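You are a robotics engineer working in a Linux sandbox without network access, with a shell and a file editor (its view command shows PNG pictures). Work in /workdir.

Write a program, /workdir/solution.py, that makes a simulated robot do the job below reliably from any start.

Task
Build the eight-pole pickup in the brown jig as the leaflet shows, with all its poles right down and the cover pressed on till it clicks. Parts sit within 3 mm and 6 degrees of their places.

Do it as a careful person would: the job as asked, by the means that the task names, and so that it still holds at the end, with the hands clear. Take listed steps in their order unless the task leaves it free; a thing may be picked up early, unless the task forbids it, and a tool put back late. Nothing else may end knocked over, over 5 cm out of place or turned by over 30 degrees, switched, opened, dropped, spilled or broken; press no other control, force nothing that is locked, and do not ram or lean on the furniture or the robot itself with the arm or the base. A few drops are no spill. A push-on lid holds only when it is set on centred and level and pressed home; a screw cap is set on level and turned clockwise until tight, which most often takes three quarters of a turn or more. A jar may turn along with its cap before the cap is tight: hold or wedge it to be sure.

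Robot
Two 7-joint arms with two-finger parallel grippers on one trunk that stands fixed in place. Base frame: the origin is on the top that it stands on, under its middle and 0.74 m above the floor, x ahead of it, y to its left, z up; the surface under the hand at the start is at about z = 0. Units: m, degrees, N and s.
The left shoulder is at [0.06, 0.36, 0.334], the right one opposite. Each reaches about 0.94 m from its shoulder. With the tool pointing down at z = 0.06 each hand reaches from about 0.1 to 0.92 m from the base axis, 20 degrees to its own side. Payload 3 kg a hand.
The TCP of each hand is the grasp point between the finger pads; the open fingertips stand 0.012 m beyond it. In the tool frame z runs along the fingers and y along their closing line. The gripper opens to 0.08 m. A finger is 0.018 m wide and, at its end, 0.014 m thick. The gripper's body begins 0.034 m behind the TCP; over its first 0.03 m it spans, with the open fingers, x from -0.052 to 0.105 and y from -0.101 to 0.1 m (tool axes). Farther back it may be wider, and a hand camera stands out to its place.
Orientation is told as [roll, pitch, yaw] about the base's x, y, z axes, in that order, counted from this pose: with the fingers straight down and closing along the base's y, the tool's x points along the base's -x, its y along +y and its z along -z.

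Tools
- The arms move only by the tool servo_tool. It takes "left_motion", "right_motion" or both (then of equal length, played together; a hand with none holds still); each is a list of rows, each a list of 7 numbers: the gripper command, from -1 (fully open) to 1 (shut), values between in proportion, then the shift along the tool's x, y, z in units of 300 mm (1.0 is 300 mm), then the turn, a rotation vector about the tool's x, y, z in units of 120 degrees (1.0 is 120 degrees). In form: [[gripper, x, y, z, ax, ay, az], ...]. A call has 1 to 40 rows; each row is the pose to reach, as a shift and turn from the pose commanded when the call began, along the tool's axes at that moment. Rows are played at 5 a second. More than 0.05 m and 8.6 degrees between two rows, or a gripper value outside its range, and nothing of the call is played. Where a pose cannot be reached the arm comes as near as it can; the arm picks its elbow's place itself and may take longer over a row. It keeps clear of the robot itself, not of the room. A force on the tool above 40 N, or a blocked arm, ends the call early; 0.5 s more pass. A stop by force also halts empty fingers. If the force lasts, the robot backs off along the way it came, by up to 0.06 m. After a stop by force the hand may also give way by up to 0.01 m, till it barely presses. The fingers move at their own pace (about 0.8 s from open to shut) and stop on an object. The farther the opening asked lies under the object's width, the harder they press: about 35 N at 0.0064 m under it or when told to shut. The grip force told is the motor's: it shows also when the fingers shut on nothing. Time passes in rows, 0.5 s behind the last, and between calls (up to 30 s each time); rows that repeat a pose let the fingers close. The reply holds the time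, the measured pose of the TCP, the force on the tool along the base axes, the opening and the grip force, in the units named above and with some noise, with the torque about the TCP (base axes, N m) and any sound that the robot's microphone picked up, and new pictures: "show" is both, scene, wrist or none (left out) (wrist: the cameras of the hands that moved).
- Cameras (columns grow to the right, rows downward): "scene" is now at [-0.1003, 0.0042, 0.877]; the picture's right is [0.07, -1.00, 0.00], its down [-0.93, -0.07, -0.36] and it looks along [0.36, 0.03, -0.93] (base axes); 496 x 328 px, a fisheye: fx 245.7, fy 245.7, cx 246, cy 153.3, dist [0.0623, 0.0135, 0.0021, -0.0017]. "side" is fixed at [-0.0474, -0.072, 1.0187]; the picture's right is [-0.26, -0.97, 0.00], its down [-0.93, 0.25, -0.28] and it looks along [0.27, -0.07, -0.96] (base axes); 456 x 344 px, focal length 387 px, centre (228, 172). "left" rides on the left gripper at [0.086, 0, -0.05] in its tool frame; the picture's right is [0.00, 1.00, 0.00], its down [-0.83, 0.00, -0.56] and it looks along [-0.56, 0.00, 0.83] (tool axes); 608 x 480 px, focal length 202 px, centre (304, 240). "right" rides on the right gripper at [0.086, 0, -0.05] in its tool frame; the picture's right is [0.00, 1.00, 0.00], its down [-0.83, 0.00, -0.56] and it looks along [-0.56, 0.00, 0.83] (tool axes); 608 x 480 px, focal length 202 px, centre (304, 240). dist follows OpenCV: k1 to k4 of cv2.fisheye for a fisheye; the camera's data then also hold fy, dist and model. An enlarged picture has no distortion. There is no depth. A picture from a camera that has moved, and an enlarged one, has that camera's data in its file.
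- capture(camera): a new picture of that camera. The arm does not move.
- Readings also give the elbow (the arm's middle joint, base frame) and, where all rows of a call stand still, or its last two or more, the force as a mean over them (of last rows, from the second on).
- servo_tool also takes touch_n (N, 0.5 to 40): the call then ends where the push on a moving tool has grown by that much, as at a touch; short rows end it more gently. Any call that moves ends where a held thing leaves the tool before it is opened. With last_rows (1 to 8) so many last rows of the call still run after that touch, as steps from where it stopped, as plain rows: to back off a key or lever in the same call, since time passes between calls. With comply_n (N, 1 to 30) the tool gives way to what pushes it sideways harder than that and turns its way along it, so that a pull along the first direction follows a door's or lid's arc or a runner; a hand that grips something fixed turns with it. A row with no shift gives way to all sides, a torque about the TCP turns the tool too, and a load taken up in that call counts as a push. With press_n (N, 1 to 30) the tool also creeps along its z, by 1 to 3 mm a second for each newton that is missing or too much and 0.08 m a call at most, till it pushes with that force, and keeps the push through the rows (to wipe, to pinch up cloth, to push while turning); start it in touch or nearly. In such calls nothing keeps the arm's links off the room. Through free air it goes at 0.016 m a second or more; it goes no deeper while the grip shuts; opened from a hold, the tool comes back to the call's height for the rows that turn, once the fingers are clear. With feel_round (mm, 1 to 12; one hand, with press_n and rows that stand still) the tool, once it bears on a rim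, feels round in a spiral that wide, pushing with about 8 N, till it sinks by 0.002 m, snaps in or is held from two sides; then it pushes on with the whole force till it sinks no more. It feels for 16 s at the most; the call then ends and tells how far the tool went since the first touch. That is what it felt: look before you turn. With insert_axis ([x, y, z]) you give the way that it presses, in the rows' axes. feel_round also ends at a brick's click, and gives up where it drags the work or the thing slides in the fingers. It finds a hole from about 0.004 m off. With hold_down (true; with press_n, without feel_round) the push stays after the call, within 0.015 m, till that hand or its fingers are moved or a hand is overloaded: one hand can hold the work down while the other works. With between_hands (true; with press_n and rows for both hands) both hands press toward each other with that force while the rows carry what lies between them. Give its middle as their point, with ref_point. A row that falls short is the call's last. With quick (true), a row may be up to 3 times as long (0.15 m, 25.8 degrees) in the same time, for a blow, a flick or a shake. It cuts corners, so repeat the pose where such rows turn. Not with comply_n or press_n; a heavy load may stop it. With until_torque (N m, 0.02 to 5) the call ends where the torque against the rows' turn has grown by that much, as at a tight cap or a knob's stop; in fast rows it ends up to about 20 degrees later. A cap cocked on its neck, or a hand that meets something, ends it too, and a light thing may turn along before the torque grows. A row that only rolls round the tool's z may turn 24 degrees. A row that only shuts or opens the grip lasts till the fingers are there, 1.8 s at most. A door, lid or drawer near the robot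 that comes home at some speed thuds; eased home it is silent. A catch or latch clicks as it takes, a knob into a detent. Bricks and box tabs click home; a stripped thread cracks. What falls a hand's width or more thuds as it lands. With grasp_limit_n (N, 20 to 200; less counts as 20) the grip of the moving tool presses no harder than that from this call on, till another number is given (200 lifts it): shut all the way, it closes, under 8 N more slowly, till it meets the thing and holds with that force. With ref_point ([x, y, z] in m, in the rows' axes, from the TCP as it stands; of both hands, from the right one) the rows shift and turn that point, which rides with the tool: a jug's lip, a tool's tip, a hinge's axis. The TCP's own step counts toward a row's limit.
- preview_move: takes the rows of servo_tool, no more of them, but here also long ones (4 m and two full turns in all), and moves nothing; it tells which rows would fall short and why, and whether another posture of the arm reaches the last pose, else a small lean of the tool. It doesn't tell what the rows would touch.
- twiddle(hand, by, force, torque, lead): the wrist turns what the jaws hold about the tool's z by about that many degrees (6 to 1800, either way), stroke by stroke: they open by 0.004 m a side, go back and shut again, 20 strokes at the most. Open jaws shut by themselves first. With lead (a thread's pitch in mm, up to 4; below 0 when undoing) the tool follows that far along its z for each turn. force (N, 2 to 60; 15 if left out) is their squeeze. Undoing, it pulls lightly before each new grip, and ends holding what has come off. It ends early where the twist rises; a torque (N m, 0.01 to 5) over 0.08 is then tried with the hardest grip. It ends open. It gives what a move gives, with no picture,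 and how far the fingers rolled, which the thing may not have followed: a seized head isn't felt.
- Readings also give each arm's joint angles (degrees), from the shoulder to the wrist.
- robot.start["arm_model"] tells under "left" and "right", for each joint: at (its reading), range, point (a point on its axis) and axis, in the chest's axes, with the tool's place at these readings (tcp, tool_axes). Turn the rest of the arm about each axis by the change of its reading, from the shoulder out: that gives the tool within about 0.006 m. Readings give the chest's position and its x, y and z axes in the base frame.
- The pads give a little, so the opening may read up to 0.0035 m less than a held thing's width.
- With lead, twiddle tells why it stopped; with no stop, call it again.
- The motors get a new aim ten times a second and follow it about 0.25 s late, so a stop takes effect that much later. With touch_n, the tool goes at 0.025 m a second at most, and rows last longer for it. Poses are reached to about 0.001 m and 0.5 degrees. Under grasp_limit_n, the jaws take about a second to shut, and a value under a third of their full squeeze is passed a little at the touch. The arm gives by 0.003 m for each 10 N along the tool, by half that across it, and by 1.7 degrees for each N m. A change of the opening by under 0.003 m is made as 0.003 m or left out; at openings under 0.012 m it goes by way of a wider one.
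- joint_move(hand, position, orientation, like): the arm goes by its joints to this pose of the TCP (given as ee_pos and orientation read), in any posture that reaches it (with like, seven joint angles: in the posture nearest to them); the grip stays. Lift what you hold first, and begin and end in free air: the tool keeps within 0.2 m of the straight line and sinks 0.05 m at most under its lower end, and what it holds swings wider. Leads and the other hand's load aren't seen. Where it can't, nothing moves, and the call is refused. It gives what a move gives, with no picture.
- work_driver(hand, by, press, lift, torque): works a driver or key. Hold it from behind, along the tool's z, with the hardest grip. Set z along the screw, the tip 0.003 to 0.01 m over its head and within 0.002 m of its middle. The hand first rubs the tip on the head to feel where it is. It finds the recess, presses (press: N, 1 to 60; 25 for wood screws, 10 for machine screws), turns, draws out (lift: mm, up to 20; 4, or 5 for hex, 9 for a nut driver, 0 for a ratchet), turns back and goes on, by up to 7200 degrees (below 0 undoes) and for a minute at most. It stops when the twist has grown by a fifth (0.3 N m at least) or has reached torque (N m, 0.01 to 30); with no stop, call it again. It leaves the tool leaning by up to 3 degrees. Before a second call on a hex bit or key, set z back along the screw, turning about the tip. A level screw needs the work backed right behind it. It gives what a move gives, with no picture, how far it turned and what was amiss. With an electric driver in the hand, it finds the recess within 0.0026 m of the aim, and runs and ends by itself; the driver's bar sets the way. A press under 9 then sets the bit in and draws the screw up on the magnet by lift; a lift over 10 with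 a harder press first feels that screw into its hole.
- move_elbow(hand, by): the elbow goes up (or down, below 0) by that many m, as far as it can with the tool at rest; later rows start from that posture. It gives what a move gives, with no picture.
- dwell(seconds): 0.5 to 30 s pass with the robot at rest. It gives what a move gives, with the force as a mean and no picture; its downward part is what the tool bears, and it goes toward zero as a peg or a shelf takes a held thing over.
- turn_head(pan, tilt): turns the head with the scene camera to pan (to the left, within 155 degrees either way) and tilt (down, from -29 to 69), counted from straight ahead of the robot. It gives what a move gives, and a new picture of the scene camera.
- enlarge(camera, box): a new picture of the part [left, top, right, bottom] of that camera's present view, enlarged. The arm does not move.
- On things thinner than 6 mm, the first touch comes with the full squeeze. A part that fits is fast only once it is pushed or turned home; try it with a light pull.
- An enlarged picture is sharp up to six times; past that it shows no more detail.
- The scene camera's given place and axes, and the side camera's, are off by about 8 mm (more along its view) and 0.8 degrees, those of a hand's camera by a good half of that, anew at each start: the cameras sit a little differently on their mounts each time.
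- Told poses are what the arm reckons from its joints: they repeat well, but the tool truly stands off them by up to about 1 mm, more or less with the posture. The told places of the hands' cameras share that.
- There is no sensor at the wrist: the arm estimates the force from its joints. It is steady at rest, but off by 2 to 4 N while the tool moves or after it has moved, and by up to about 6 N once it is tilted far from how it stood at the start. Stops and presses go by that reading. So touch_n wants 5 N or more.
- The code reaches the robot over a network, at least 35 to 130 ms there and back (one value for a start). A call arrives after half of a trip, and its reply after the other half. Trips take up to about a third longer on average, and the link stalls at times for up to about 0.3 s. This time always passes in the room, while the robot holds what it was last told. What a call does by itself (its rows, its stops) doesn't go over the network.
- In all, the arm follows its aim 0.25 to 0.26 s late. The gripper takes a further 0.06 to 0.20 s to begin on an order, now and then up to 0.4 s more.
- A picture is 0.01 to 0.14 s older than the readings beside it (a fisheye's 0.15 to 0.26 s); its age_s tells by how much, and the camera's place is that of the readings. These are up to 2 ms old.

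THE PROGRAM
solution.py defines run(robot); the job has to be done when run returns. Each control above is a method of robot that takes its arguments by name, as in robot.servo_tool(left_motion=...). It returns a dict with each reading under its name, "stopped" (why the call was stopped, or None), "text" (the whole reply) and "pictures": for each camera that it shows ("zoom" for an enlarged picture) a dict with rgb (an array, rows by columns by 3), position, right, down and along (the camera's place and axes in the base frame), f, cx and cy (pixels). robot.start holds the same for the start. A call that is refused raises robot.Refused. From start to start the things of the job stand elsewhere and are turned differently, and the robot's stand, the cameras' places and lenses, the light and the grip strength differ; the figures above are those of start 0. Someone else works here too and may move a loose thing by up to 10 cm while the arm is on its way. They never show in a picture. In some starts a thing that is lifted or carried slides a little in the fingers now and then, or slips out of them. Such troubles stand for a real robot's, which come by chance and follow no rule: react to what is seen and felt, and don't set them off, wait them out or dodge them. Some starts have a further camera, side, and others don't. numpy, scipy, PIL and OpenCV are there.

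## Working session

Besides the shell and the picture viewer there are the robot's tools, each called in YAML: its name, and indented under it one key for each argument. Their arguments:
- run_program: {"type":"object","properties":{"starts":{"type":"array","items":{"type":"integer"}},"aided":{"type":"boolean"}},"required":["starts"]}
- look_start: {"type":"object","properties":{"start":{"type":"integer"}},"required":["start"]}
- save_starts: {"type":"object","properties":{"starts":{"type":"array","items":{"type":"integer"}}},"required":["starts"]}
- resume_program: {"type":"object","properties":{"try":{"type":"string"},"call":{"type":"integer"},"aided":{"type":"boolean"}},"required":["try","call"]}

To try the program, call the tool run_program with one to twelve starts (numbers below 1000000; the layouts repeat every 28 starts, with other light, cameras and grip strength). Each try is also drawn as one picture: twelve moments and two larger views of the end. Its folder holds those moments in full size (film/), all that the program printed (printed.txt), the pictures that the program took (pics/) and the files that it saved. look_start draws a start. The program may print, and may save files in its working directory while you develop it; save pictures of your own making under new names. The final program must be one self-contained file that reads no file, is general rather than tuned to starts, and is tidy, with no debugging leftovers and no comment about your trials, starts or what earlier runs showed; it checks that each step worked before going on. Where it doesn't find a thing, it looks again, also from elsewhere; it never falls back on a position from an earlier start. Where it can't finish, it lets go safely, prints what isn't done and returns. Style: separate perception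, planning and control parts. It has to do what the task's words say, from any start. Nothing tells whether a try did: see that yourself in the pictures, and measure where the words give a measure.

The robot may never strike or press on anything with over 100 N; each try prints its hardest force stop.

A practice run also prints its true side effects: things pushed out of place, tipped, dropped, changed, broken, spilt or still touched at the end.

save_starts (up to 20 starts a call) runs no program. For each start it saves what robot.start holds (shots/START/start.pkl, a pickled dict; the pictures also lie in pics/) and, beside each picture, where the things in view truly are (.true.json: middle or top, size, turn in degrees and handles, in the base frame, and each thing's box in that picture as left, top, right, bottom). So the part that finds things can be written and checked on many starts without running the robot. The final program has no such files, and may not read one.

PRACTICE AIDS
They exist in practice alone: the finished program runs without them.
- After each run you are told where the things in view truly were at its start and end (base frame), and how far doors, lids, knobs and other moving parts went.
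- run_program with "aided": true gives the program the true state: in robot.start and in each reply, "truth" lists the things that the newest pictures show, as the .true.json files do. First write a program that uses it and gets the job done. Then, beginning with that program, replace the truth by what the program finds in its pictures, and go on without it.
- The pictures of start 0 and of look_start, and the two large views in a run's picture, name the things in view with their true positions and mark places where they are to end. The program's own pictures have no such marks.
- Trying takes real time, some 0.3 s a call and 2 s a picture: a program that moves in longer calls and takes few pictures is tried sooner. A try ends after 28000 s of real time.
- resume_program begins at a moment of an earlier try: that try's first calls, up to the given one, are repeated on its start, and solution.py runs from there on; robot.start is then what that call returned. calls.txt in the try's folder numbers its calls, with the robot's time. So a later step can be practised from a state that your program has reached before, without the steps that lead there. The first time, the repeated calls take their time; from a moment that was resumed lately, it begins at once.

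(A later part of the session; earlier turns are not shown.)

```bash
cd /workdir && cat src/10_geometry.py src/20_parts.py
```

```text
"""Builds the eight-pole pickup in its jig.

Lengths are in mm and angles in degrees; a pose is a 4 x 4 matrix. The file has
five parts: geometry, perception, planning, control and the task itself.
"""
import functools
import itertools
from dataclasses import dataclass

import cv2
import numpy as np
from scipy import ndimage
from scipy.spatial import ConvexHull
from scipy.spatial.transform import Rotation

# =============================================================================
# Geometry
# =============================================================================

HANDS = ("left", "right")
UP = np.array([0.0, 0.0, 1.0])
POINTING_DOWN = np.diag([-1.0, 1.0, -1.0])
CORNERS = ((1, 1), (-1, 1), (-1, -1), (1, -1))


def frame(rotation, position):
    pose = np.eye(4)
    pose[:3, :3], pose[:3, 3] = rotation, position
    return pose


def motion(x=0.0, y=0.0, z=0.0, rx=0.0, ry=0.0, rz=0.0):
    """The pose that a shift and a rotation vector lead to."""
    return frame(cv2.Rodrigues(np.radians([rx, ry, rz], dtype=float))[0], (x, y, z))


def motion_of(pose):
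    """The six numbers that motion() turns into this pose."""
    return np.r_[pose[:3, 3], Rotation.from_matrix(pose[:3, :3]).as_rotvec(degrees=True)]


def inverse(pose):
    return frame(pose[:3, :3].T, -pose[:3, :3].T @ pose[:3, 3])


def transform(pose, points):
    return np.asarray(points, float) @ pose[:3, :3].T + pose[:3, 3]


def shifted(pose, shift):
    """The pose moved along the base axes."""
    return frame(pose[:3, :3], pose[:3, 3] + shift)


def yaw_of(pose):
    return np.degrees(np.arctan2(pose[1, 0], pose[0, 0]))


def tilt_of(pose):
    return np.degrees(np.arccos(np.clip(abs(pose[2, 2]), 0, 1)))


def flattened(pose, z=None):
    """The level pose with the same place and yaw."""
    return motion(pose[0, 3], pose[1, 3], pose[2, 3] if z is None else z, rz=yaw_of(pose))


def raised(pose, height):
    return shifted(pose, height * UP)


def tool_pose(x, y, z, yaw=0.0, pitch=0.0, roll=0.0):
    """A tool that points down; a pitch above zero leans the hand away from its camera's side."""
    return motion(x, y, z, rz=yaw) @ motion(ry=pitch) @ motion(rx=roll) @ frame(POINTING_DOWN, (0, 0, 0))


def station_of(tool):
    """The six numbers that tool_pose() turns into this pose."""
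    x, y, z = (tool[:3, :3] @ POINTING_DOWN).T
    return np.r_[tool[:3, 3], np.degrees(np.arctan2((x[1], -x[2], y[2]), (x[0], np.hypot(*x[:2]), z[2])))]


def wrapped(angle):
    return (angle + 180) % 360 - 180


def gap_between(a, b):
    """Distance and angle from one pose to another."""
    step = motion_of(inverse(a) @ b)
    return np.linalg.norm(step[:3]), np.linalg.norm(step[3:])


def blend(a, b, share):
    return a @ motion(*(share * motion_of(inverse(a) @ b)))


def unit(vectors):
    vectors = np.asarray(vectors, float)
    return vectors / np.maximum(np.linalg.norm(vectors, axis=-1, keepdims=True), 1e-9)


def rectangle(half_x, half_y, x=0.0, y=0.0, radius=0.0, pieces=5):
    """Corner points of a rectangle, anticlockwise, with rounded corners if asked."""
    turns = np.linspace(0, np.pi / 2, pieces + 1) if radius else np.zeros(1)
    return np.vstack([np.c_[x + sx * (half_x - radius) + radius * np.cos(turns + k * np.pi / 2),
                            y + sy * (half_y - radius) + radius * np.sin(turns + k * np.pi / 2)]
                      for k, (sx, sy) in enumerate(CORNERS)])


def ring(radius, x=0.0, y=0.0, pieces=16):
    turns = np.arange(pieces) * 2 * np.pi / pieces
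    return np.c_[x + radius * np.cos(turns), y + radius * np.sin(turns)]


def distance_to_segment(points, start, end):
    share = ((points - start) @ (end - start) / np.sum((end - start) ** 2)).clip(0, 1)
    return np.linalg.norm(points - start - share[..., None] * (end - start), axis=-1)


class Solid:
    """A convex body, kept as its corners and the planes that bound it."""

    def __init__(self, corners, normals=None):
        self.corners = np.asarray(corners, float)
        if normals is None:
            normals = np.unique(ConvexHull(self.corners).equations[:, :3].round(5), axis=0)
        self.normals, self.offsets = normals, (self.corners @ normals.T).max(axis=0)
        self.low, self.high = self.corners.min(axis=0), self.corners.max(axis=0)

    @classmethod
    def prism(cls, outline, foot, top):
        return cls([(*corner, z) for corner in outline for z in (foot, top)])

    @classmethod
    def box(cls, xs, ys, zs):
        return cls(list(itertools.product(xs, ys, zs)), np.vstack([np.eye(3), -np.eye(3)]))

    def placed(self, pose):
        return Solid(transform(pose, self.corners), self.normals @ pose[:3, :3].T)

    def swept(self, shift):
        """The room that the body takes up on a straight move."""
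        sides = np.cross(self.normals, shift)
        sides = unit(sides[np.linalg.norm(sides, axis=1) > 1e-3])
        return Solid(np.vstack([self.corners, self.corners + shift]), np.vstack([self.normals, sides, -sides]))

    def distance(self, points):
        """A lower bound of the distance to each point; below zero inside."""
        return (points @ self.normals.T - self.offsets).max(axis=-1)

    def separation(self, other):
        """A lower bound of the distance to another body; below zero if they may overlap."""
        return max(((other.corners @ self.normals.T).min(axis=0) - self.offsets).max(),
                   ((self.corners @ other.normals.T).min(axis=0) - other.offsets).max())

    def may_hide(self, points, eye):
        """False if one of its planes has the eye and all the points well outside."""
        return (np.minimum((points @ self.normals.T).min(axis=0), self.normals @ eye) - self.offsets).max() < 1

    def hides(self, points, eye, margin):
        """Whether the body, grown by the margin, lies between each point and the eye."""
        height = points @ self.normals.T - self.offsets - margin
        slope = (eye - points) @ self.normals.T
        slope[np.abs(slope) < 1e-9] = 1e-9
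        crossing = -height / slope
        enter = np.where(slope < 0, crossing, 0.0).max(axis=1).clip(0.0)
        leave = np.where(slope > 0, crossing, 1.0).min(axis=1).clip(None, 1.0)
        return enter < leave


class Shape:
    """What a thing looks like: its edges, its upright rods and the solids that hide them."""

    def __init__(self, name, size, spacing=2.0):
        self.name, self.size, self.spacing = name, np.array(size, float), spacing
        self.hull = Solid.prism(rectangle(size[0] / 2, size[1] / 2), 0, size[2])
        self.points, self.tangents = np.zeros((0, 3)), np.zeros((0, 3))
        self.solids, self.rods = [], []

    def as_in(self, view):
        """The shape as it was when this view was taken."""
        return self

    def add_line(self, start, end):
        start, end = np.array(start, float), np.array(end, float)
        count = max(1, round(np.linalg.norm(end - start) / self.spacing))
        shares = (np.arange(count)[:, None] + 0.5) / count
        self.points = np.vstack([self.points, start + shares * (end - start)])
        self.tangents = np.vstack([self.tangents, np.tile(unit(end - start), (count, 1))])

    def add_loop(self, outline, z):
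        for start, end in zip(outline, np.roll(outline, -1, axis=0)):
            self.add_line((*start, z), (*end, z))

    def add_circle(self, radius, x, y, z, count=16):
        spokes = ring(1.0, pieces=count)
        self.points = np.vstack([self.points, np.c_[(x, y) + radius * spokes, np.full(count, z)]])
        self.tangents = np.vstack([self.tangents, np.c_[-spokes[:, 1], spokes[:, 0], np.zeros(count)]])

    def add_block(self, outline, foot, top, edges=("top",)):
        self.solids.append(Solid.prism(outline, foot, top))
        if "top" in edges:
            self.add_loop(outline, top)
        if "foot" in edges:
            self.add_loop(outline, foot)
        if "sides" in edges:
            for corner in outline:
                self.add_line((*corner, foot), (*corner, top))

    def add_rod(self, radius, x, y, foot, top):
        self.rods.append((radius, x, y, foot, top))
        self.solids.append(Solid.prism(ring(radius, x, y, 12), foot, top))

    def edges_seen_from(self, eye):
        """Edge points and tangents, with the flanks that the rods show to this eye."""
        points, tangents = [self.points], [self.tangents]
        for radius, x, y, foot, top in self.rods:
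            heights = np.linspace(foot, top, round((top - foot) / self.spacing) + 2)[1:-1]
            toward = eye[:2] - (x, y)
            bearing = np.arctan2(toward[1], toward[0])
            spread = np.arccos(min(1.0, radius / max(np.linalg.norm(toward), 1e-6)))
            for turn in (bearing - spread, bearing + spread):
                flank = (x + radius * np.cos(turn), y + radius * np.sin(turn))
                points.append(np.c_[np.tile(flank, (len(heights), 1)), heights])
                tangents.append(np.tile(UP, (len(heights), 1)))
        return np.vstack(points), np.vstack(tangents)

    def resting(self, rx=0.0, ry=0.0):
        """The pose in which it touches the bench when tilted so, with its middle over the origin."""
        pose = motion(ry=ry) @ motion(rx=rx) @ motion(z=-self.size[2] / 2)
        return raised(pose, -self.hull.placed(pose).low[2])

    def solids_at(self, pose):
        return [solid.placed(pose) for solid in self.solids]


# ----------------------------------------------------------------------------- the things of the job
# Each shape has its origin in the middle of its foot, x along its length and z up.

JIG_TOP = 14.0
HOLE_PLACES = (-28.5, -9.5, 9.5, 28.5)
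ROW_PLACES = (-11.8, 11.8)


def jig_shape():
    shape = Shape("jig", (138, 79, 18))
    shape.add_block(rectangle(68.8, 39.5), 0, JIG_TOP, edges=())
    shape.add_loop(rectangle(68.8, 39.5), JIG_TOP - 0.3)
    for side in (-1, 1):
        shape.add_block(rectangle(2.83, 30.07, side * 48.85), JIG_TOP, 16.85, edges=("top", "foot"))
    for sx, sy in CORNERS:
        shape.add_block(rectangle(14.92, 2.76, sx * 31.1, sy * 27.31), JIG_TOP, 16.85, edges=("top", "foot"))
        shape.add_block(ring(3.2, sx * 61.1, sy * 30.0, 8), JIG_TOP, 18.0, edges=())
        shape.add_circle(5.17, sx * 61.1, sy * 30.0, 15.15)
    return shape


def baseplate_shape():
    shape = Shape("baseplate", (89.6, 46.6, 18))
    shape.add_block(rectangle(44.75, 23.35), 0, 2.2, edges=("top", "foot"))
    for side in (-1, 1):
        shape.add_block(rectangle(44.8, 2.52, 0, side * 20.75), 2.2, 8.0, edges=("top", "sides"))
        shape.add_block(rectangle(1.35, 5.8, side * 35.3), 2.2, 6.9)
    for sx, sy in CORNERS:
        shape.add_rod(1.5, sx * 40.25, sy * 11.8, 2.2, 15.0)
        shape.add_block(rectangle(1.93, 1.08, sx * 19.0, sy * 7.8), 2.2, 6.05)
    return shape


def magnet_shape():
    shape = Shape("magnet", (65.6, 11.8, 6), spacing=1.5)
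    shape.add_block(rectangle(32.75, 5.87), 0, 5.95, edges=("top", "foot", "sides"))
    return shape


def coil_shape():
    shape = Shape("coil", (89, 22.5, 12))
    flange = rectangle(44.5, 11.25, radius=9.0)
    shape.add_block(flange, 0, 1.05, edges=("top", "foot"))
    shape.add_block(flange, 10.95, 12.0, edges=("top", "foot"))
    shape.add_block(rectangle(37, 10.3, radius=9.0, pieces=3), 1.05, 10.95, edges=())
    for x in HOLE_PLACES:
        shape.add_circle(5.17, x, 0, 12.0)
    for side in (-1, 1):
        shape.add_circle(2.12, side * 40.27, 0, 12.0, count=10)
    shape.hull = Solid.prism(rectangle(44.5, 11.25, radius=9.0, pieces=2), 0, 12)
    return shape


@functools.lru_cache(maxsize=None)
def coil_face(filled):
    """The top of a built coil, with the heads of the poles in these holes."""
    shape = Shape("coil", COIL.size, spacing=3.0)
    shape.add_loop(rectangle(44.5, 11.25, radius=9.0), 12.0)
    for x in HOLE_PLACES:
        if x in filled:
            shape.add_circle(3.98, x, 0, 18.2, count=14)
        else:
            shape.add_circle(5.17, x, 0, 12.0, count=40)
    for side in (-1, 1):
        shape.add_circle(2.12, side * 40.27, 0, 12.0, count=20)
    return shape


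def pole_head():
    """What shows of a pole in its seat."""
    shape = Shape("pole", (9.5, 9.5, 24), spacing=0.8)
    shape.add_rod(4.75, 0, 0, 19.0, 22.8)
    shape.add_circle(3.98, 0, 0, 24.0, count=36)
    return shape


def pole_shape():
    shape = Shape("pole", (9.5, 9.5, 24), spacing=2.4)
    shape.add_rod(4.75, 0, 0, 1.2, 22.8)
    shape.add_circle(3.98, 0, 0, 24.0, count=40)
    shape.add_circle(4.75, 0, 0, 1.2, count=36)
    shape.hull = Solid.prism(ring(4.75, pieces=12), 0, 24)
    return shape


def fallen_pole_shape():
    """What shows of a pole that lies or leans."""
    shape = Shape("pole", (9.5, 9.5, 24), spacing=1.0)
    shape.add_rod(4.75, 0, 0, 1.2, 22.8)
    shape.hull = POLE.hull
    shape.solids = [Solid([(*point, z) for radius, z in ((3.98, 0), (4.75, 1.2), (4.75, 22.8), (3.98, 24))
                           for point in ring(radius)])]
    for z in (0.0, 24.0):
        shape.add_circle(3.98, 0, 0, z, count=30)
    return shape


def pole_end():
    shape = Shape("pole", (9.5, 9.5, 24))
    shape.add_circle(3.98, 0, 0, 24.0, count=40)
    return shape


def cover_shape():
    shape = Shape("cover", (94.6, 51.4, 16))
    shape.add_block(rectangle(47.3, 25.65, radius=3.2, pieces=2), 0, 15.5, edges=("foot",))
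    shape.add_loop(rectangle(46.75, 25.2, radius=2.6, pieces=2), 16.0)
    for x, y in itertools.product(HOLE_PLACES, ROW_PLACES):
        shape.add_circle(5.7, x, y, 16.0)
    return shape


def rack_shape():
    shape = Shape("rack", (130, 61.6, 10))
    shape.add_block(rectangle(64.9, 30.8), 0, 10.0, edges=("top", "foot"))
    for x, y in itertools.product((-48, -16, 16, 48), (-16, 16)):
        shape.add_circle(5.4, x, y, 10.0)
    return shape


def box_shape(length, width, height):
    shape = Shape("box", (length, width, height))
    shape.add_block(rectangle(length / 2, width / 2), 0, height, edges=("top", "foot", "sides"))
    return shape


def leaflet_shape():
    """A card that stands like a tent, with its printed face towards -x."""
    shape = Shape("leaflet", (193, 420, 265), spacing=12.0)
    shape.hull = Solid([(x, y, z) for y in (-210, 210) for x, z in ((-96.5, 0), (0, 265), (96.5, 0))])
    shape.solids.append(shape.hull)
    shape.add_line((-96.5, -210, 0), (-96.5, 210, 0))
    for y in (-210, 210):
        shape.add_line((-96.5, y, 0), (0, y, 265))
    return shape


JIG, BASEPLATE, MAGNET = jig_shape(), baseplate_shape(), magnet_shape()
COIL, POLE, COVER = coil_shape(), pole_shape(), cover_shape()
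POLE_HEAD, POLE_END, FALLEN_POLE = pole_head(), pole_end(), fallen_pole_shape()
RACK, LEAFLET = rack_shape(), leaflet_shape()
BOXES = (box_shape(90, 52, 36), box_shape(100, 50, 34))

PARTS = ((BASEPLATE, 1), (MAGNET, 1), (COIL, 2), (POLE, 8), (COVER, 1))
LYING_POLE = POLE.resting(ry=90)


# ----------------------------------------------------------------------------- the hand, in the tool frame

WIDE_OPEN = 80.0
FINGERTIP = 12.0
CAMERA_MOUNT = frame(np.array([[0, 1, 0], unit([-0.8265, 0, -0.563]), unit([-0.563, 0, 0.8265])]).T, (86, 0, -50))

# Edges of one finger that face the camera; y counts from the face of its pad.
FINGER_EDGES = (((8.84, 9.40, 9.61), (9.10, 9.33, -5.62)), ((8.69, 14.30, 9.47), (8.87, 14.35, -5.80)),
                ((8.13, 0.19, 10.17), (8.17, 9.20, 10.33)), ((10.51, 7.95, -5.97), (-8.69, 7.97, -5.95)),
                ((-8.84, 0.44, -5.28), (-8.71, 8.18, -5.56)), ((9.30, 15.85, -6.64), (10.36, 25.65, -23.13)),
                ((-8.79, 7.87, -5.79), (-9.92, 15.38, -18.81)), ((10.47, 25.14, -23.26), (10.44, 25.21, -35.26)))

FINGER_SOLIDS = (
    Solid.box((-9, 9), (0, 14.4), (-6, FINGERTIP - 0.5)),
    Solid([(sx * x, y, z) for sx in (-1, 1) for x, y, z in
           ((9.5, 8, -6), (9.5, 15.9, -6), (10.5, 25.7, -23), (10.5, 25.7, -35), (10.5, 12, -35))]))

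BODY_SOLIDS = (
    Solid([(sx * x, sy * y, z) for sx, sy in CORNERS for x, y, z in ((20, 102, -34), (31, 104, -90), (31, 104, -112))]),
    Solid([(x, sy * 20, z) for sy in (-1, 1) for x, z in ((70, -42), (106, -46), (112, -85), (20, -112), (20, -80))]),
    Solid.box((-55, -15), (-20, 20), (-82, -42)),
    Solid.prism(ring(46, pieces=8), -262, -112),
    Solid.prism(ring(88, pieces=8), -157, -118))

ARM_COLUMNS = [Solid.prism(ring(88, 60, y), 0, 340) for y in (-360, 360)]


@functools.lru_cache(maxsize=64)
def finger_solids(opening):
    return [solid.placed(motion(y=side * opening / 2, rz=90 - 90 * side))
            for side in (-1, 1) for solid in FINGER_SOLIDS]


def hand_solids(opening):
    return [*finger_solids(opening), *BODY_SOLIDS]


class Fingers:
    """The edges of both fingers, at the opening that each view was taken with."""

    @staticmethod
    @functools.lru_cache(maxsize=8)
    def at(opening):
        shape = Shape("fingers", (18, opening + 50, 45), spacing=0.8)
        for side, edge in itertools.product((-1, 1), np.array(FINGER_EDGES)):
            start, end = (edge + (0, opening / 2, 0)) * (1, side, 1)
            shape.add_line(start + 0.08 * (end - start), end + 0.08 * (start - end))
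        return shape

    def as_in(self, view):
        return self.at(view.opening)
```

```bash
cd /workdir && cat src/40_survey.py
```

```text
# ----------------------------------------------------------------------------- finding things on the bench

WORK_AREA = ((50, -700), (510, 50))
GUITAR_HEIGHT, GUITAR_FITTINGS = 45.0, 72.0
HIGHEST_HEAP = 64.0
HEADINGS = 12


@dataclass(eq=False)
class Thing:
    shape: Shape
    pose: np.ndarray
    support: float = 1.0
    mate: "Thing" = None

    @property
    def place(self):
        return transform(self.pose, (0, 0, self.shape.size[2] / 2))

    @property
    def has_fallen(self):
        """Whether it rests otherwise than on its foot on the bench."""
        return tilt_of(self.pose) > 2.5 or self.pose[2, 3] > 2

    @property
    def lies(self):
        """Whether it is a pole that lies or leans."""
        return self.shape is POLE and tilt_of(self.pose) > 25

    @property
    def hull(self):
        return self.shape.hull.placed(self.pose)

    @property
    def solids(self):
        return self.shape.solids_at(self.pose)


def joined(tiles):
    """Rows of adjoining pictures as one, with their exposures evened out."""
    def matched(tile, edge, neighbour):
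        return tile * np.median((neighbour + 1) / (edge + 1), axis=0)

    rows = []
    for row in tiles:
        strip = row[0].astype(np.float32)
        for tile in row[1:]:
            strip = np.hstack([strip, matched(tile, tile[:, :2].mean(axis=1), strip[:, -2:].mean(axis=1))])
        rows.append(matched(strip, strip[:2].mean(axis=0), rows[-1][-2:].mean(axis=0)) if rows else strip)
    return np.vstack(rows).clip(0, 255).astype(np.uint8)


class TopView:
    """A stretch of the bench as the given views show it from above, at any height."""

    def __init__(self, views, low, high, step=1.0):
        self.views, self.low, self.step = views, np.array(low, float), step
        self.cells = tuple(np.ceil((np.array(high) - low) / step).astype(int))
        self._fields = {}

    def points(self, z, stride=1):
        xs, ys = (self.low[k] + self.step * np.arange(0, self.cells[k], stride) for k in (0, 1))
        return np.stack(np.broadcast_arrays(xs[:, None], ys[None, :], float(z)), axis=-1)

    def picture(self, view, z, fineness=1):
        """The view's colours on this plane."""
        step = self.step / fineness
        corner = self.low - (self.step - step) / 2
        plane = np.array([[0, step, corner[0]], [step, 0, corner[1]], [0, 0, z]]) - np.outer(view.eye, (0, 0, 1))
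        lens = np.array([[view.focal, 0, view.centre[0]], [0, view.focal, view.centre[1]], [0, 0, 1]])
        return cv2.warpPerspective(view.rgb, lens @ view.pose[:3, :3].T @ plane,
                                   (self.cells[1] * fineness, self.cells[0] * fineness),
                                   flags=cv2.INTER_LINEAR | cv2.WARP_INVERSE_MAP, borderMode=cv2.BORDER_REPLICATE)

    def shown(self, view, z):
        points = self.points(z, 4)
        seen = view.sees(points.reshape(-1, 3)).reshape(points.shape[:2])
        return np.kron(ndimage.minimum_filter(seen, 2), np.ones((4, 4), bool))[:self.cells[0], :self.cells[1]]

    def field(self, z):
        """Edge directions on this plane, as complex doubled angles, averaged over the views."""
        if z not in self._fields:
            total, count = np.zeros((*self.cells, 2), np.float32), np.zeros(self.cells, np.float32)
            for view in self.views:
                shown = self.shown(view, z)
                field = cv2.resize(edge_field(self.picture(view, z, 2)), self.cells[::-1], interpolation=cv2.INTER_AREA)
                total += field * shown[..., None]
                count += shown
            self._fields[z] = (total[..., 0] - 1j * total[..., 1]) / -np.maximum(count, min(2, len(self.views)))
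        return self._fields[z]

    def relief(self, solids):
        """The height of the tallest of these solids over each cell."""
        heights = np.zeros(self.cells, np.float32)
        for solid in sorted(solids, key=lambda solid: solid.high[2]):
            cells = ((solid.corners[:, 1::-1] - self.low[::-1]) / self.step).round().astype(np.int32)
            cv2.fillConvexPoly(heights, cv2.convexHull(cells), float(solid.high[2]))
        return heights

    def edge_volume(self, levels, relief, border):
        """How well an edge of each heading fits at these levels, where they are over the relief."""
        volume = np.zeros((HEADINGS, len(levels), *np.add(self.cells, 2 * border)), np.int16)
        headings = np.exp(-2j * np.pi * np.arange(HEADINGS) / HEADINGS)[:, None, None]
        for k, z in enumerate(self.step * levels):
            field = ndimage.gaussian_filter(self.field(z), 0.8) * (z > relief + 2)
            volume[:, k, border:-border, border:-border] = 150 * (field * headings).real
        return volume

    def likely_poses(self, shape, rests, rise, count, solids):
        """Where the shape's edges match best: resting in one of these ways, at any yaw and up to so high."""
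        stencils = [stencil for rest in rests for stencil in stencils_of(shape, rest, self.step, 60 if rise else 160)]
        cells, relief = np.vstack([stencil[1] for stencil in stencils]), self.relief(solids)
        bottom, top = cells[:, 2].min(), min(cells[:, 2].max() + int(rise / self.step), int(HIGHEST_HEAP / self.step))
        border = np.abs(cells[:, :2]).max()
        volume = self.edge_volume(np.arange(bottom, top + 1), relief, border)
        best, choice = np.zeros(self.cells), np.zeros((2, *self.cells), int)
        for index, (pose, cells, headings) in enumerate(stencils):
            lifts = np.arange(min(top - cells[:, 2].max(), int(rise / self.step)) + 1)
            score = np.zeros((len(lifts), *self.cells), np.int16)
            for (x, y, z), heading in zip(cells + (border, border, -bottom), headings) if len(lifts) else ():
                score += volume[heading, z:z + len(lifts), x:x + self.cells[0], y:y + self.cells[1]]
            score *= relief < Thing(shape, pose).place[2] + self.step * lifts[:, None, None]
            better = score.max(axis=0, initial=0) / len(cells) > best
            if better.any():
                best[better] = score[:, better].max(axis=0) / len(cells)
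                choice[0, better], choice[1, better] = index, score[:, better].argmax(axis=0)
        return [shifted(stencils[choice[0][peak]][0], self.step * np.r_[peak, choice[1][peak]] + (*self.low, 0))
                for peak in peaks_of(best, int(min(1.2 * shape.size[1], 26) / self.step), count)]


def peaks_of(scores, size, count):
    peaks = np.argwhere((scores == ndimage.maximum_filter(scores, size)) & (scores > 0))
    return sorted(map(tuple, peaks), key=lambda peak: -scores[peak])[:count]


def stencils_of(shape, rest, step, most):
    """For each yaw: the shape's pose, the cells of the edges that it shows from above, and their headings."""
    eye = np.array([1.0, 1.0, 5000.0])
    local, tangents = shape.edges_seen_from(transform(inverse(rest), eye))
    points, tangents = transform(rest, local), tangents @ rest[:3, :3].T
    seen = (np.abs(tangents[:, 2]) < 0.9) & (local[:, 2] > 0.3 * local[:, 2].max())
    for solid in shape.solids_at(rest):
        seen &= ~solid.hides(points, eye, -0.15)
    chosen = np.flatnonzero(seen)[np.linspace(0, seen.sum() - 1, min(seen.sum(), most)).astype(int)]
    points, headings = points[chosen], np.degrees(np.arctan2(tangents[chosen, 1], tangents[chosen, 0]))
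    radius = np.hypot(*points[:, :2].T).max()
    for yaw in np.linspace(0, 180, int(np.pi * radius / 2 / step) if radius > 6 else 1, endpoint=False):
        turn = motion(rz=yaw)
        yield (turn @ rest, (transform(turn, points) / step).round().astype(int),
               ((headings + yaw + 90) * HEADINGS / 180).round().astype(int) % HEADINGS)


def on_table(pose, shift, turn, height=0.5):
    """Span or leeway, in a resting thing's own axes, for a shift and a turn on the table."""
    upright = np.abs(pose[2, :3])
    return np.r_[shift + (height - shift) * upright, 0.02 + turn * upright]


def near(things, pose, shape):
    """Those things that may hide a shape at this pose."""
    return [thing for thing in things if thing.hull.distance(pose[:3, 3]) < 50 + shape.size[0] / 2]


def solids_of(things):
    return [solid for thing in things for solid in thing.solids]


def trusted(fit, shape):
    """The support of a fit, less where little of the shape shows."""
    return fit.support * min(1.0, fit.count / len(shape.points))


def upright_fit(shape, guess, views, shift, things):
    turn = 0.0 if shape is POLE else 3.0
    fit = locate(shape, guess, views, on_table(guess, shift, turn / 2, 0), on_table(guess, 2, turn),
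                 [thing.hull for thing in near(things, guess, shape)])
    return Thing(shape, flattened(fit.pose, 0.0), trusted(fit, shape))


def fallen_fit(shape, guess, views, shift, things):
    looks, swings = FALLEN_POLE if shape is POLE else shape, np.degrees(1.5 * shift / shape.size[1::-1]).clip(0, 15)
    span, fit = np.r_[np.full(3, shift), (14, 14, 0.02) if shape is POLE else (*swings, 3)], Fit(guess)
    for share in (1.0, 0.4):
        fit = locate(looks, fit.pose, views, share * span, 2 * span, solids_of(near(things, guess, shape)))
    level = tilt_of(fit.pose) < (12 if shape is POLE else 3) and fit.pose[2, 3] < 2
    return Thing(shape, flattened(fit.pose, 0.0) if level else fit.pose, trusted(fit, looks))


def bar_kernel(heading, along, across):
    """Averages over the cells whose distances along and across this heading lie within the given bounds."""
    points = np.moveaxis(np.mgrid[-20:21, -20:21], 0, -1) @ motion(rz=heading)[:2, :2]
    low, high = np.array([along, across]).T
    kernel = (np.minimum(np.abs(points) - low, high - np.abs(points)) + 0.5).clip(0, 1).prod(axis=-1)
    return np.float32(kernel / kernel.sum())


def lying_pole_scores(top, ground):
    """The best heading of a lying pole at each cell and its score: a pole is greyer than the bench and has a streak."""
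    points = top.points(0)
    points[..., 2] = ground + 6.5
    shown = [top.shown(view, 7) for view in top.views]
    shares = np.float32(shown / np.maximum(np.sum(shown, axis=0), 2))
    colours = [np.log(sample(cv2.GaussianBlur(np.float32(view.rgb), (0, 0), 0.9), view.project(points)) + 12)
               for view in top.views]
    greyness = sum(share * (colour[..., 2] - colour[..., 0]) for share, colour in zip(shares, colours))
    headings, scores = np.arange(0, 180, 10), []
    for heading in headings:
        flanks, streak = 3 * motion(rz=heading)[1::-1, 1], 0
        for share, colour in zip(shares, colours):
            blue = np.ascontiguousarray(colour[..., 2])
            beside = (cv2.warpAffine(blue, np.c_[np.eye(2), side * flanks], blue.shape[::-1],
                                     borderMode=cv2.BORDER_REPLICATE) for side in (-1, 1))
            ridge = (2 * (blue - np.maximum(*beside))).clip(0, 1)
            streak += share * cv2.dilate(ridge, np.uint8(bar_kernel(heading, (-1, 0.1), (-1, 2.1))[17:24, 17:24] > 0))
        inside = bar_kernel(heading, (-1, 11), (-1, 3.5))
        around = (bar_kernel(heading, (-1, 11), (6, 9)) + bar_kernel(heading, (13.5, 17), (-1, 3.5))) / 2
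        line = bar_kernel(heading, (-1, 10.5), (-1, 1.5)) - bar_kernel(heading, (14.5, 19), (-1, 1.5))
        grey = cv2.filter2D(greyness, -1, inside - around).clip(None, 0.25)
        scores.append(0.5 * cv2.filter2D(streak, -1, line) + 0.6 * grey)
    return headings[np.argmax(scores, axis=0)], np.max(scores, axis=0)


def pole_ends(top, solids, count):
    """The centres of those level discs over the solids that are most like the end of a pole."""
    spokes = np.add.outer(np.arange(-6, 7), 1j * np.arange(-6, 7))
    kernel = np.exp(-0.5 * (np.abs(spokes) - 4.1) ** 2 + 2j * np.angle(spokes))
    levels, relief = np.arange(14.0, HIGHEST_HEAP, 2), ndimage.maximum_filter(top.relief(solids), 3)
    scores = np.array([(z > relief + 3) * sum(cv2.filter2D(part(top.field(z)), -1, part(kernel)) for part in (np.real, np.imag))
                       for z in levels])
    return [np.r_[top.low + peak[1:], levels[peak[0]]] for peak in peaks_of(scores, 7, count)]


class Search:
    """Proposes parts from one round of pictures, apart from the things that the bench has already."""

    def __init__(self, bench, views, earlier):
        self.bench, self.views, self.earlier = bench, views, earlier
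        self.obstacles = [*(leaflet.hull for leaflet in bench.leaflets), *bench.guitar]
        self.top = functools.lru_cache(maxsize=3)(lambda reach, step: TopView(views, *bench.area(reach), step))

    def upright(self, shape, count, reach):
        """Things that stand on the bench."""
        top, things = self.top(reach, 1.0 if shape.size[1] < 15 else 2.0), self.bench.things
        guesses = top.likely_poses(shape, [np.eye(4)], 0, 6 + 4 * count,
                                   [*(thing.hull for thing in things), *self.obstacles])
        return [upright_fit(shape, guess, self.views, 1.5 * top.step, things) for guess in guesses]

    def unmoved(self, shape, count, reach):
        """Parts that stand where they stood before, though something may now lie on them."""
        return [upright_fit(shape, thing.pose, self.views, 1.0, self.bench.things) for thing in self.earlier
                if thing.shape is shape and not thing.has_fallen]

    def fallen(self, shape, count, reach):
        """Flat parts that lie or lean on other things."""
        top, things = self.top(reach, 2.0 if shape is MAGNET else 3.0), self.bench.things
        swings = np.degrees(2.5 * top.step / shape.size[1::-1])
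        tilts = itertools.product(swings[0] * np.arange(-2, 3), swings[1] * np.arange(-4, 5))
        rests = [shape.resting(*tilt) for tilt in tilts if np.hypot(*tilt) < 42]
        guesses = top.likely_poses(shape, rests, 42, 9 + count, [*solids_of(things), *self.obstacles])
        return [fallen_fit(shape, guess, self.views, top.step, things) for guess in guesses]

    def leaning(self, shape, count, reach):
        """Poles that lean on a thing or stand on it, found by their upper ends."""
        things, poles = self.bench.things, []

        def end_fit(pose, shift):
            screens = solids_of(near(things, pose, POLE))
            return locate(POLE_END, pose, self.views, (shift, shift, shift, 0, 0, 0), (2, 2, 2, 0.02, 0.02, 0.02), screens)

        ends = pole_ends(self.top(reach, 1.0), [*solids_of(things), *self.obstacles], 100)
        fits = [end_fit(motion(*end) @ motion(z=-24), 1.0) for end in ends]
        for fit in sorted(fits, key=lambda fit: -trusted(fit, POLE_END))[:8 + count]:
            solids = solids_of(near(things, fit.pose, POLE))
            for heading, lean in [(0, 0), *itertools.product(range(0, 360, 30), (26, 48))]:
                guess = fit.pose @ motion(z=24, rz=heading) @ motion(ry=lean) @ motion(z=-24)
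                hull = POLE.hull.placed(guess)
                if not lean or hull.low[2] > -4 and abs(min((hull.separation(solid) for solid in solids), default=9)) < 3.5:
                    pole = fallen_fit(POLE, guess, self.views, 1.5, things)
                    pole.support = min(pole.support, trusted(end_fit(pole.pose, 0.0), POLE_END))
                    poles.append(pole)
        return poles

    def lying(self, shape, count, reach):
        """Poles that lie on the bench or on a thing."""
        top, things, poles = self.top(reach, 1.0), self.bench.things, []
        ground = ndimage.grey_opening(top.relief(solids_of(things)), 7)
        headings, scores = lying_pole_scores(top, ground)
        covered = sum(thing.shape is COIL for thing in self.bench.built) == 2
        shiny = [thing.hull for thing in things if thing.shape in BOXES or thing.shape is BASEPLATE and not covered
                 or thing.shape is POLE and thing in self.bench.loose]
        scores *= ~ndimage.binary_dilation(top.relief([*shiny, *self.obstacles]) > 0, iterations=4)
        for peak in peaks_of(scores, 11, 4 + count):
            guess = motion(*(top.low + peak), ground[peak], rz=headings[peak]) @ LYING_POLE
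            fit = locate(FALLEN_POLE, guess, self.views, (0, 5, 4, 20, 0, 0),
                         (1.5 if ground[peak] else 0.3, 5, 4, 20, 0.02, 0.02))
            poles.append(Thing(POLE, fit.pose if fit.support > 0.3 else guess, scores[peak]))
        return poles


FLAT_PARTS = (COVER, BASEPLATE, COIL, MAGNET)
ALL_PARTS = (*FLAT_PARTS, POLE)

# The way to search, what for, how far from the jig, and the least support; the surest come first.
SEARCHES = ((Search.upright, ALL_PARTS, 260, 0.44), (Search.unmoved, ALL_PARTS, 0, 0.3),
            (Search.upright, ALL_PARTS, 400, 0.44), (Search.fallen, FLAT_PARTS, 260, 0.44),
            (Search.lying, [POLE], 260, 0.42), (Search.leaning, [POLE], 260, 0.5), (Search.lying, [POLE], 450, 0.42),
            (Search.upright, ALL_PARTS, 260, 0.38), (Search.lying, [POLE], 260, 0.34),
            (Search.upright, ALL_PARTS, 260, 0.3), (Search.fallen, FLAT_PARTS, 260, 0.33),
            (Search.leaning, [POLE], 260, 0.38), (Search.lying, [POLE], 260, 0.22))


def paleness(view):
    """From 0 where the picture has the colour of the bench to 1 where it has that of paper."""
    colours = np.log(cv2.GaussianBlur(view.rgb, (0, 0), 0.8).astype(np.float32) + 8)
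    warmth = colours[..., 0] - colours[..., 2]
    bench = view.project(np.array(list(itertools.product(range(150, 400, 10), range(-420, -200, 10), [0.0]))))
    return ((np.median(sample(warmth, bench[None])) - warmth) / 0.25).clip(0, 1)


def find_leaflets(views):
    """The standing cards beyond the work: pale faces with straight edges."""
    margin = np.array([(-93, y, 9.0) for y in range(-200, 201, 20)])
    beside = np.array([(-96.5 + 0.364 * z, y, z) for y in (-222, 222) for z in range(10, 80, 10)])
    papers = [paleness(view) for view in views]

    def merit(places, yaw):
        total = 0
        for view, paper in zip(views, papers):
            def pixels_of(points):
                return view.project(places[:, None] + transform(motion(rz=yaw), points))

            pixels = pixels_of(LEAFLET.points[::2])
            du, dv = unit(pixels_of(LEAFLET.points[::2] + LEAFLET.tangents[::2]) - pixels).transpose(2, 0, 1)
            values = sample(view.field(1.5), pixels) * view.holds(pixels)[..., None]
            total -= (values[..., 0] * (du * du - dv * dv) + values[..., 1] * 2 * du * dv).sum(axis=1)
            for points, sign in ((margin, 1), (beside, -1)):
                pixels = pixels_of(points)
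                total += sign * ((sample(paper, pixels) - 0.5) * view.holds(pixels)).sum(axis=1)
        return total

    xs, ys, yaws = np.arange(440, 700, 6.0), np.arange(-1000, 300, 8.0), np.arange(-12, 13, 2.0)
    places = np.array(list(itertools.product(xs, ys, [0.0])))
    scores = np.array([merit(places, yaw) for yaw in yaws])
    best = scores.max(axis=0).reshape(len(xs), len(ys))
    peaks = np.flatnonzero(best == ndimage.maximum_filter(best, 5))
    fits = []
    for peak in sorted(peaks, key=lambda peak: -best.flat[peak])[:20]:
        guess = motion(*places[peak], rz=yaws[scores[:, peak].argmax()])
        fits.append(locate(LEAFLET, guess, views, (6, 30, 0, 0, 0, 1.5), (6, 20, 0.5, 0.02, 0.02, 2)))
    leaflets = []
    for fit in sorted(fits, key=lambda fit: -fit.support * merit(fit.pose[None, :3, 3], yaw_of(fit.pose))[0]):
        leaflet = Thing(LEAFLET, fit.pose, fit.support)
        if fit.support > 0.38 and all(leaflet.hull.separation(other.hull) > -5 for other in leaflets):
            leaflets.append(leaflet)
    return leaflets


def find_guitar(views):
    """Solids round the teal guitar body and round the fittings that stand on it."""
    top = TopView(views, (40, -400), (560, 400), 2.0)
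    votes, seen = np.zeros(top.cells), np.zeros(top.cells)
    for view in views:
        colours = np.log(top.picture(view, GUITAR_HEIGHT).astype(np.float32) + 8)
        redness, shown = colours[..., 0] - colours[..., 1], top.shown(view, GUITAR_HEIGHT)
        votes += shown & (redness < np.percentile(redness[shown], 70) - 0.45)
        seen += shown
    labels, count = ndimage.label(ndimage.binary_opening(votes >= np.maximum(0.5 * seen, 1), iterations=2))
    if not count:
        return []
    body = labels == 1 + np.argmax(np.bincount(labels.ravel())[1:])
    places = top.points(0)[ndimage.binary_dilation(body, iterations=5)][:, :2].astype(np.float32)
    regions = [(np.abs(places[:, 0] - x) <= 18, GUITAR_HEIGHT) for x in range(40, 580, 32)]
    regions.append((places[:, 1] > places[:, 1].min() + 140, GUITAR_FITTINGS))
    outlines = [(cv2.approxPolyDP(cv2.convexHull(places[region]), 1.5, True)[:, 0], height)
                for region, height in regions if region.sum() > 20]
    return [Solid.prism(outline, 0, height) for outline, height in outlines if len(outline) > 2]


class Bench:
    """Where the things on the bench were last seen."""

    def __init__(self):
        self.jig, self.built, self.loose = None, [], []
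        self.fixtures, self.leaflets, self.guitar = [], [], []
        self.doubted = []

    @property
    def things(self):
        return [self.jig, *self.built, *self.loose, *self.fixtures]

    def area(self, reach):
        """The corners of the bench to so far on either side of the jig."""
        return (36, self.jig.pose[1, 3] - reach), (435 + reach / 3, self.jig.pose[1, 3] + reach)

    def missing(self, shape):
        return dict(PARTS)[shape] - sum(thing.shape is shape for thing in self.built + self.loose)

    def screens(self, thing):
        """The solids near a thing that may hide it."""
        hull = thing.hull
        return solids_of(other for other in self.things if other is not thing and other.hull.separation(hull) < 45)

    def looks_of(self, thing):
        """The shape by which a thing is found best as it now stands."""
        if thing.shape is not COIL or thing not in self.built:
            return FALLEN_POLE if thing.lies else thing.shape
        places = [transform(inverse(thing.pose), pole.place)[0] for pole in self.built if pole.mate is thing]
        return coil_face(tuple(x for x in HOLE_PLACES if any(abs(x - place) < 5 for place in places)))

    def near_hand(self, tool, opening, thing):
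        """The other things that the hand comes close to."""
        solids = [solid.placed(tool) for solid in hand_solids(opening)]
        return [other for other in (self.jig, *self.loose, *self.fixtures)
                if other is not thing and min(solid.separation(other.hull) for solid in solids) < 5]

    def move(self, thing, pose):
        """Gives a thing a new pose; what is built on it goes along."""
        change, thing.pose = pose @ inverse(thing.pose), pose
        for other in self.built:
            if other.mate is thing:
                self.move(other, change @ other.pose)

    def has_room_for(self, thing):
        """Whether a thing can be there, with what is known already."""
        def is_in_the_way(other):
            if other.shape is thing.shape or not thing.has_fallen:
                return True
            in_a_hole = thing.shape is POLE and tilt_of(thing.pose) < 10 and other.shape in (COIL, COVER, RACK)
            return not in_a_hole and any(solid.distance(thing.place) < 1 for solid in other.solids)

        hull = thing.hull
        return hull.low[2] > -3 and not any(other.hull.separation(hull) < -3.5 and is_in_the_way(other) for other in self.things)

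    def take_up(self, found, least, most, group):
        """Adds the best supported of these to the group; at doubted places they count for less."""
        def merit(thing):
            return thing.support * 0.8 ** sum(other.shape is thing.shape and np.linalg.norm(other.place - thing.place) < 8
                                              for other in self.doubted)

        wanted = len(group) + most
        for thing in sorted(found, key=merit, reverse=True):
            if merit(thing) >= least and len(group) < wanted and self.has_room_for(thing):
                group.append(thing)

    def find_jig(self, views):
        if self.jig and locate(JIG, self.jig.pose, views, (2, 2, 0, 0, 0, 0), None, self.screens(self.jig)).support > 0.25:
            return True
        guesses = TopView(views, *WORK_AREA, 2.0).likely_poses(JIG, [np.eye(4)], 0, 3, [])
        jig = max((upright_fit(JIG, guess, views, 3.0, []) for guess in guesses), key=lambda jig: jig.support, default=None)
        if jig is None or jig.support < 0.28:
            return False
        self.jig = self.jig or jig
        self.move(self.jig, min((jig.pose, jig.pose @ motion(rz=180)), key=lambda pose: gap_between(pose, self.jig.pose)[1]))
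        return True

    def read_survey(self, close_views, wide_views):
        """Finds everything anew; False if the jig does not show."""
        if not self.find_jig(close_views):
            return False
        earlier, self.loose, self.fixtures = self.loose, [], []
        self.align(close_views)
        self.leaflets, self.guitar = find_leaflets(wide_views), find_guitar(wide_views)
        search, found = Search(self, close_views, earlier), {}
        for shape in (RACK, *BOXES):
            self.take_up(search.upright(shape, 1, 450), 0.33, 1, self.fixtures)
        for way, shapes, reach, least in SEARCHES:
            for shape in filter(self.missing, shapes):
                if (way, shape, reach) not in found:
                    found[way, shape, reach] = way(search, shape, self.missing(shape), reach)
                self.take_up(found[way, shape, reach], least, self.missing(shape), self.loose)
        return True

    def align(self, views):
        """Shifts each view so that all agree on the jig."""
        for view in views:
            fit = locate(JIG, self.jig.pose, [view], (2, 2, 0, 0, 0, 0), (2, 2, 0.01, 0.01, 0.01, 0.01),
                         [thing.hull for thing in self.built])
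            if fit.support > 0.3:
                view.pose = shifted(view.pose, self.jig.pose[:3, 3] - fit.pose[:3, 3])
```

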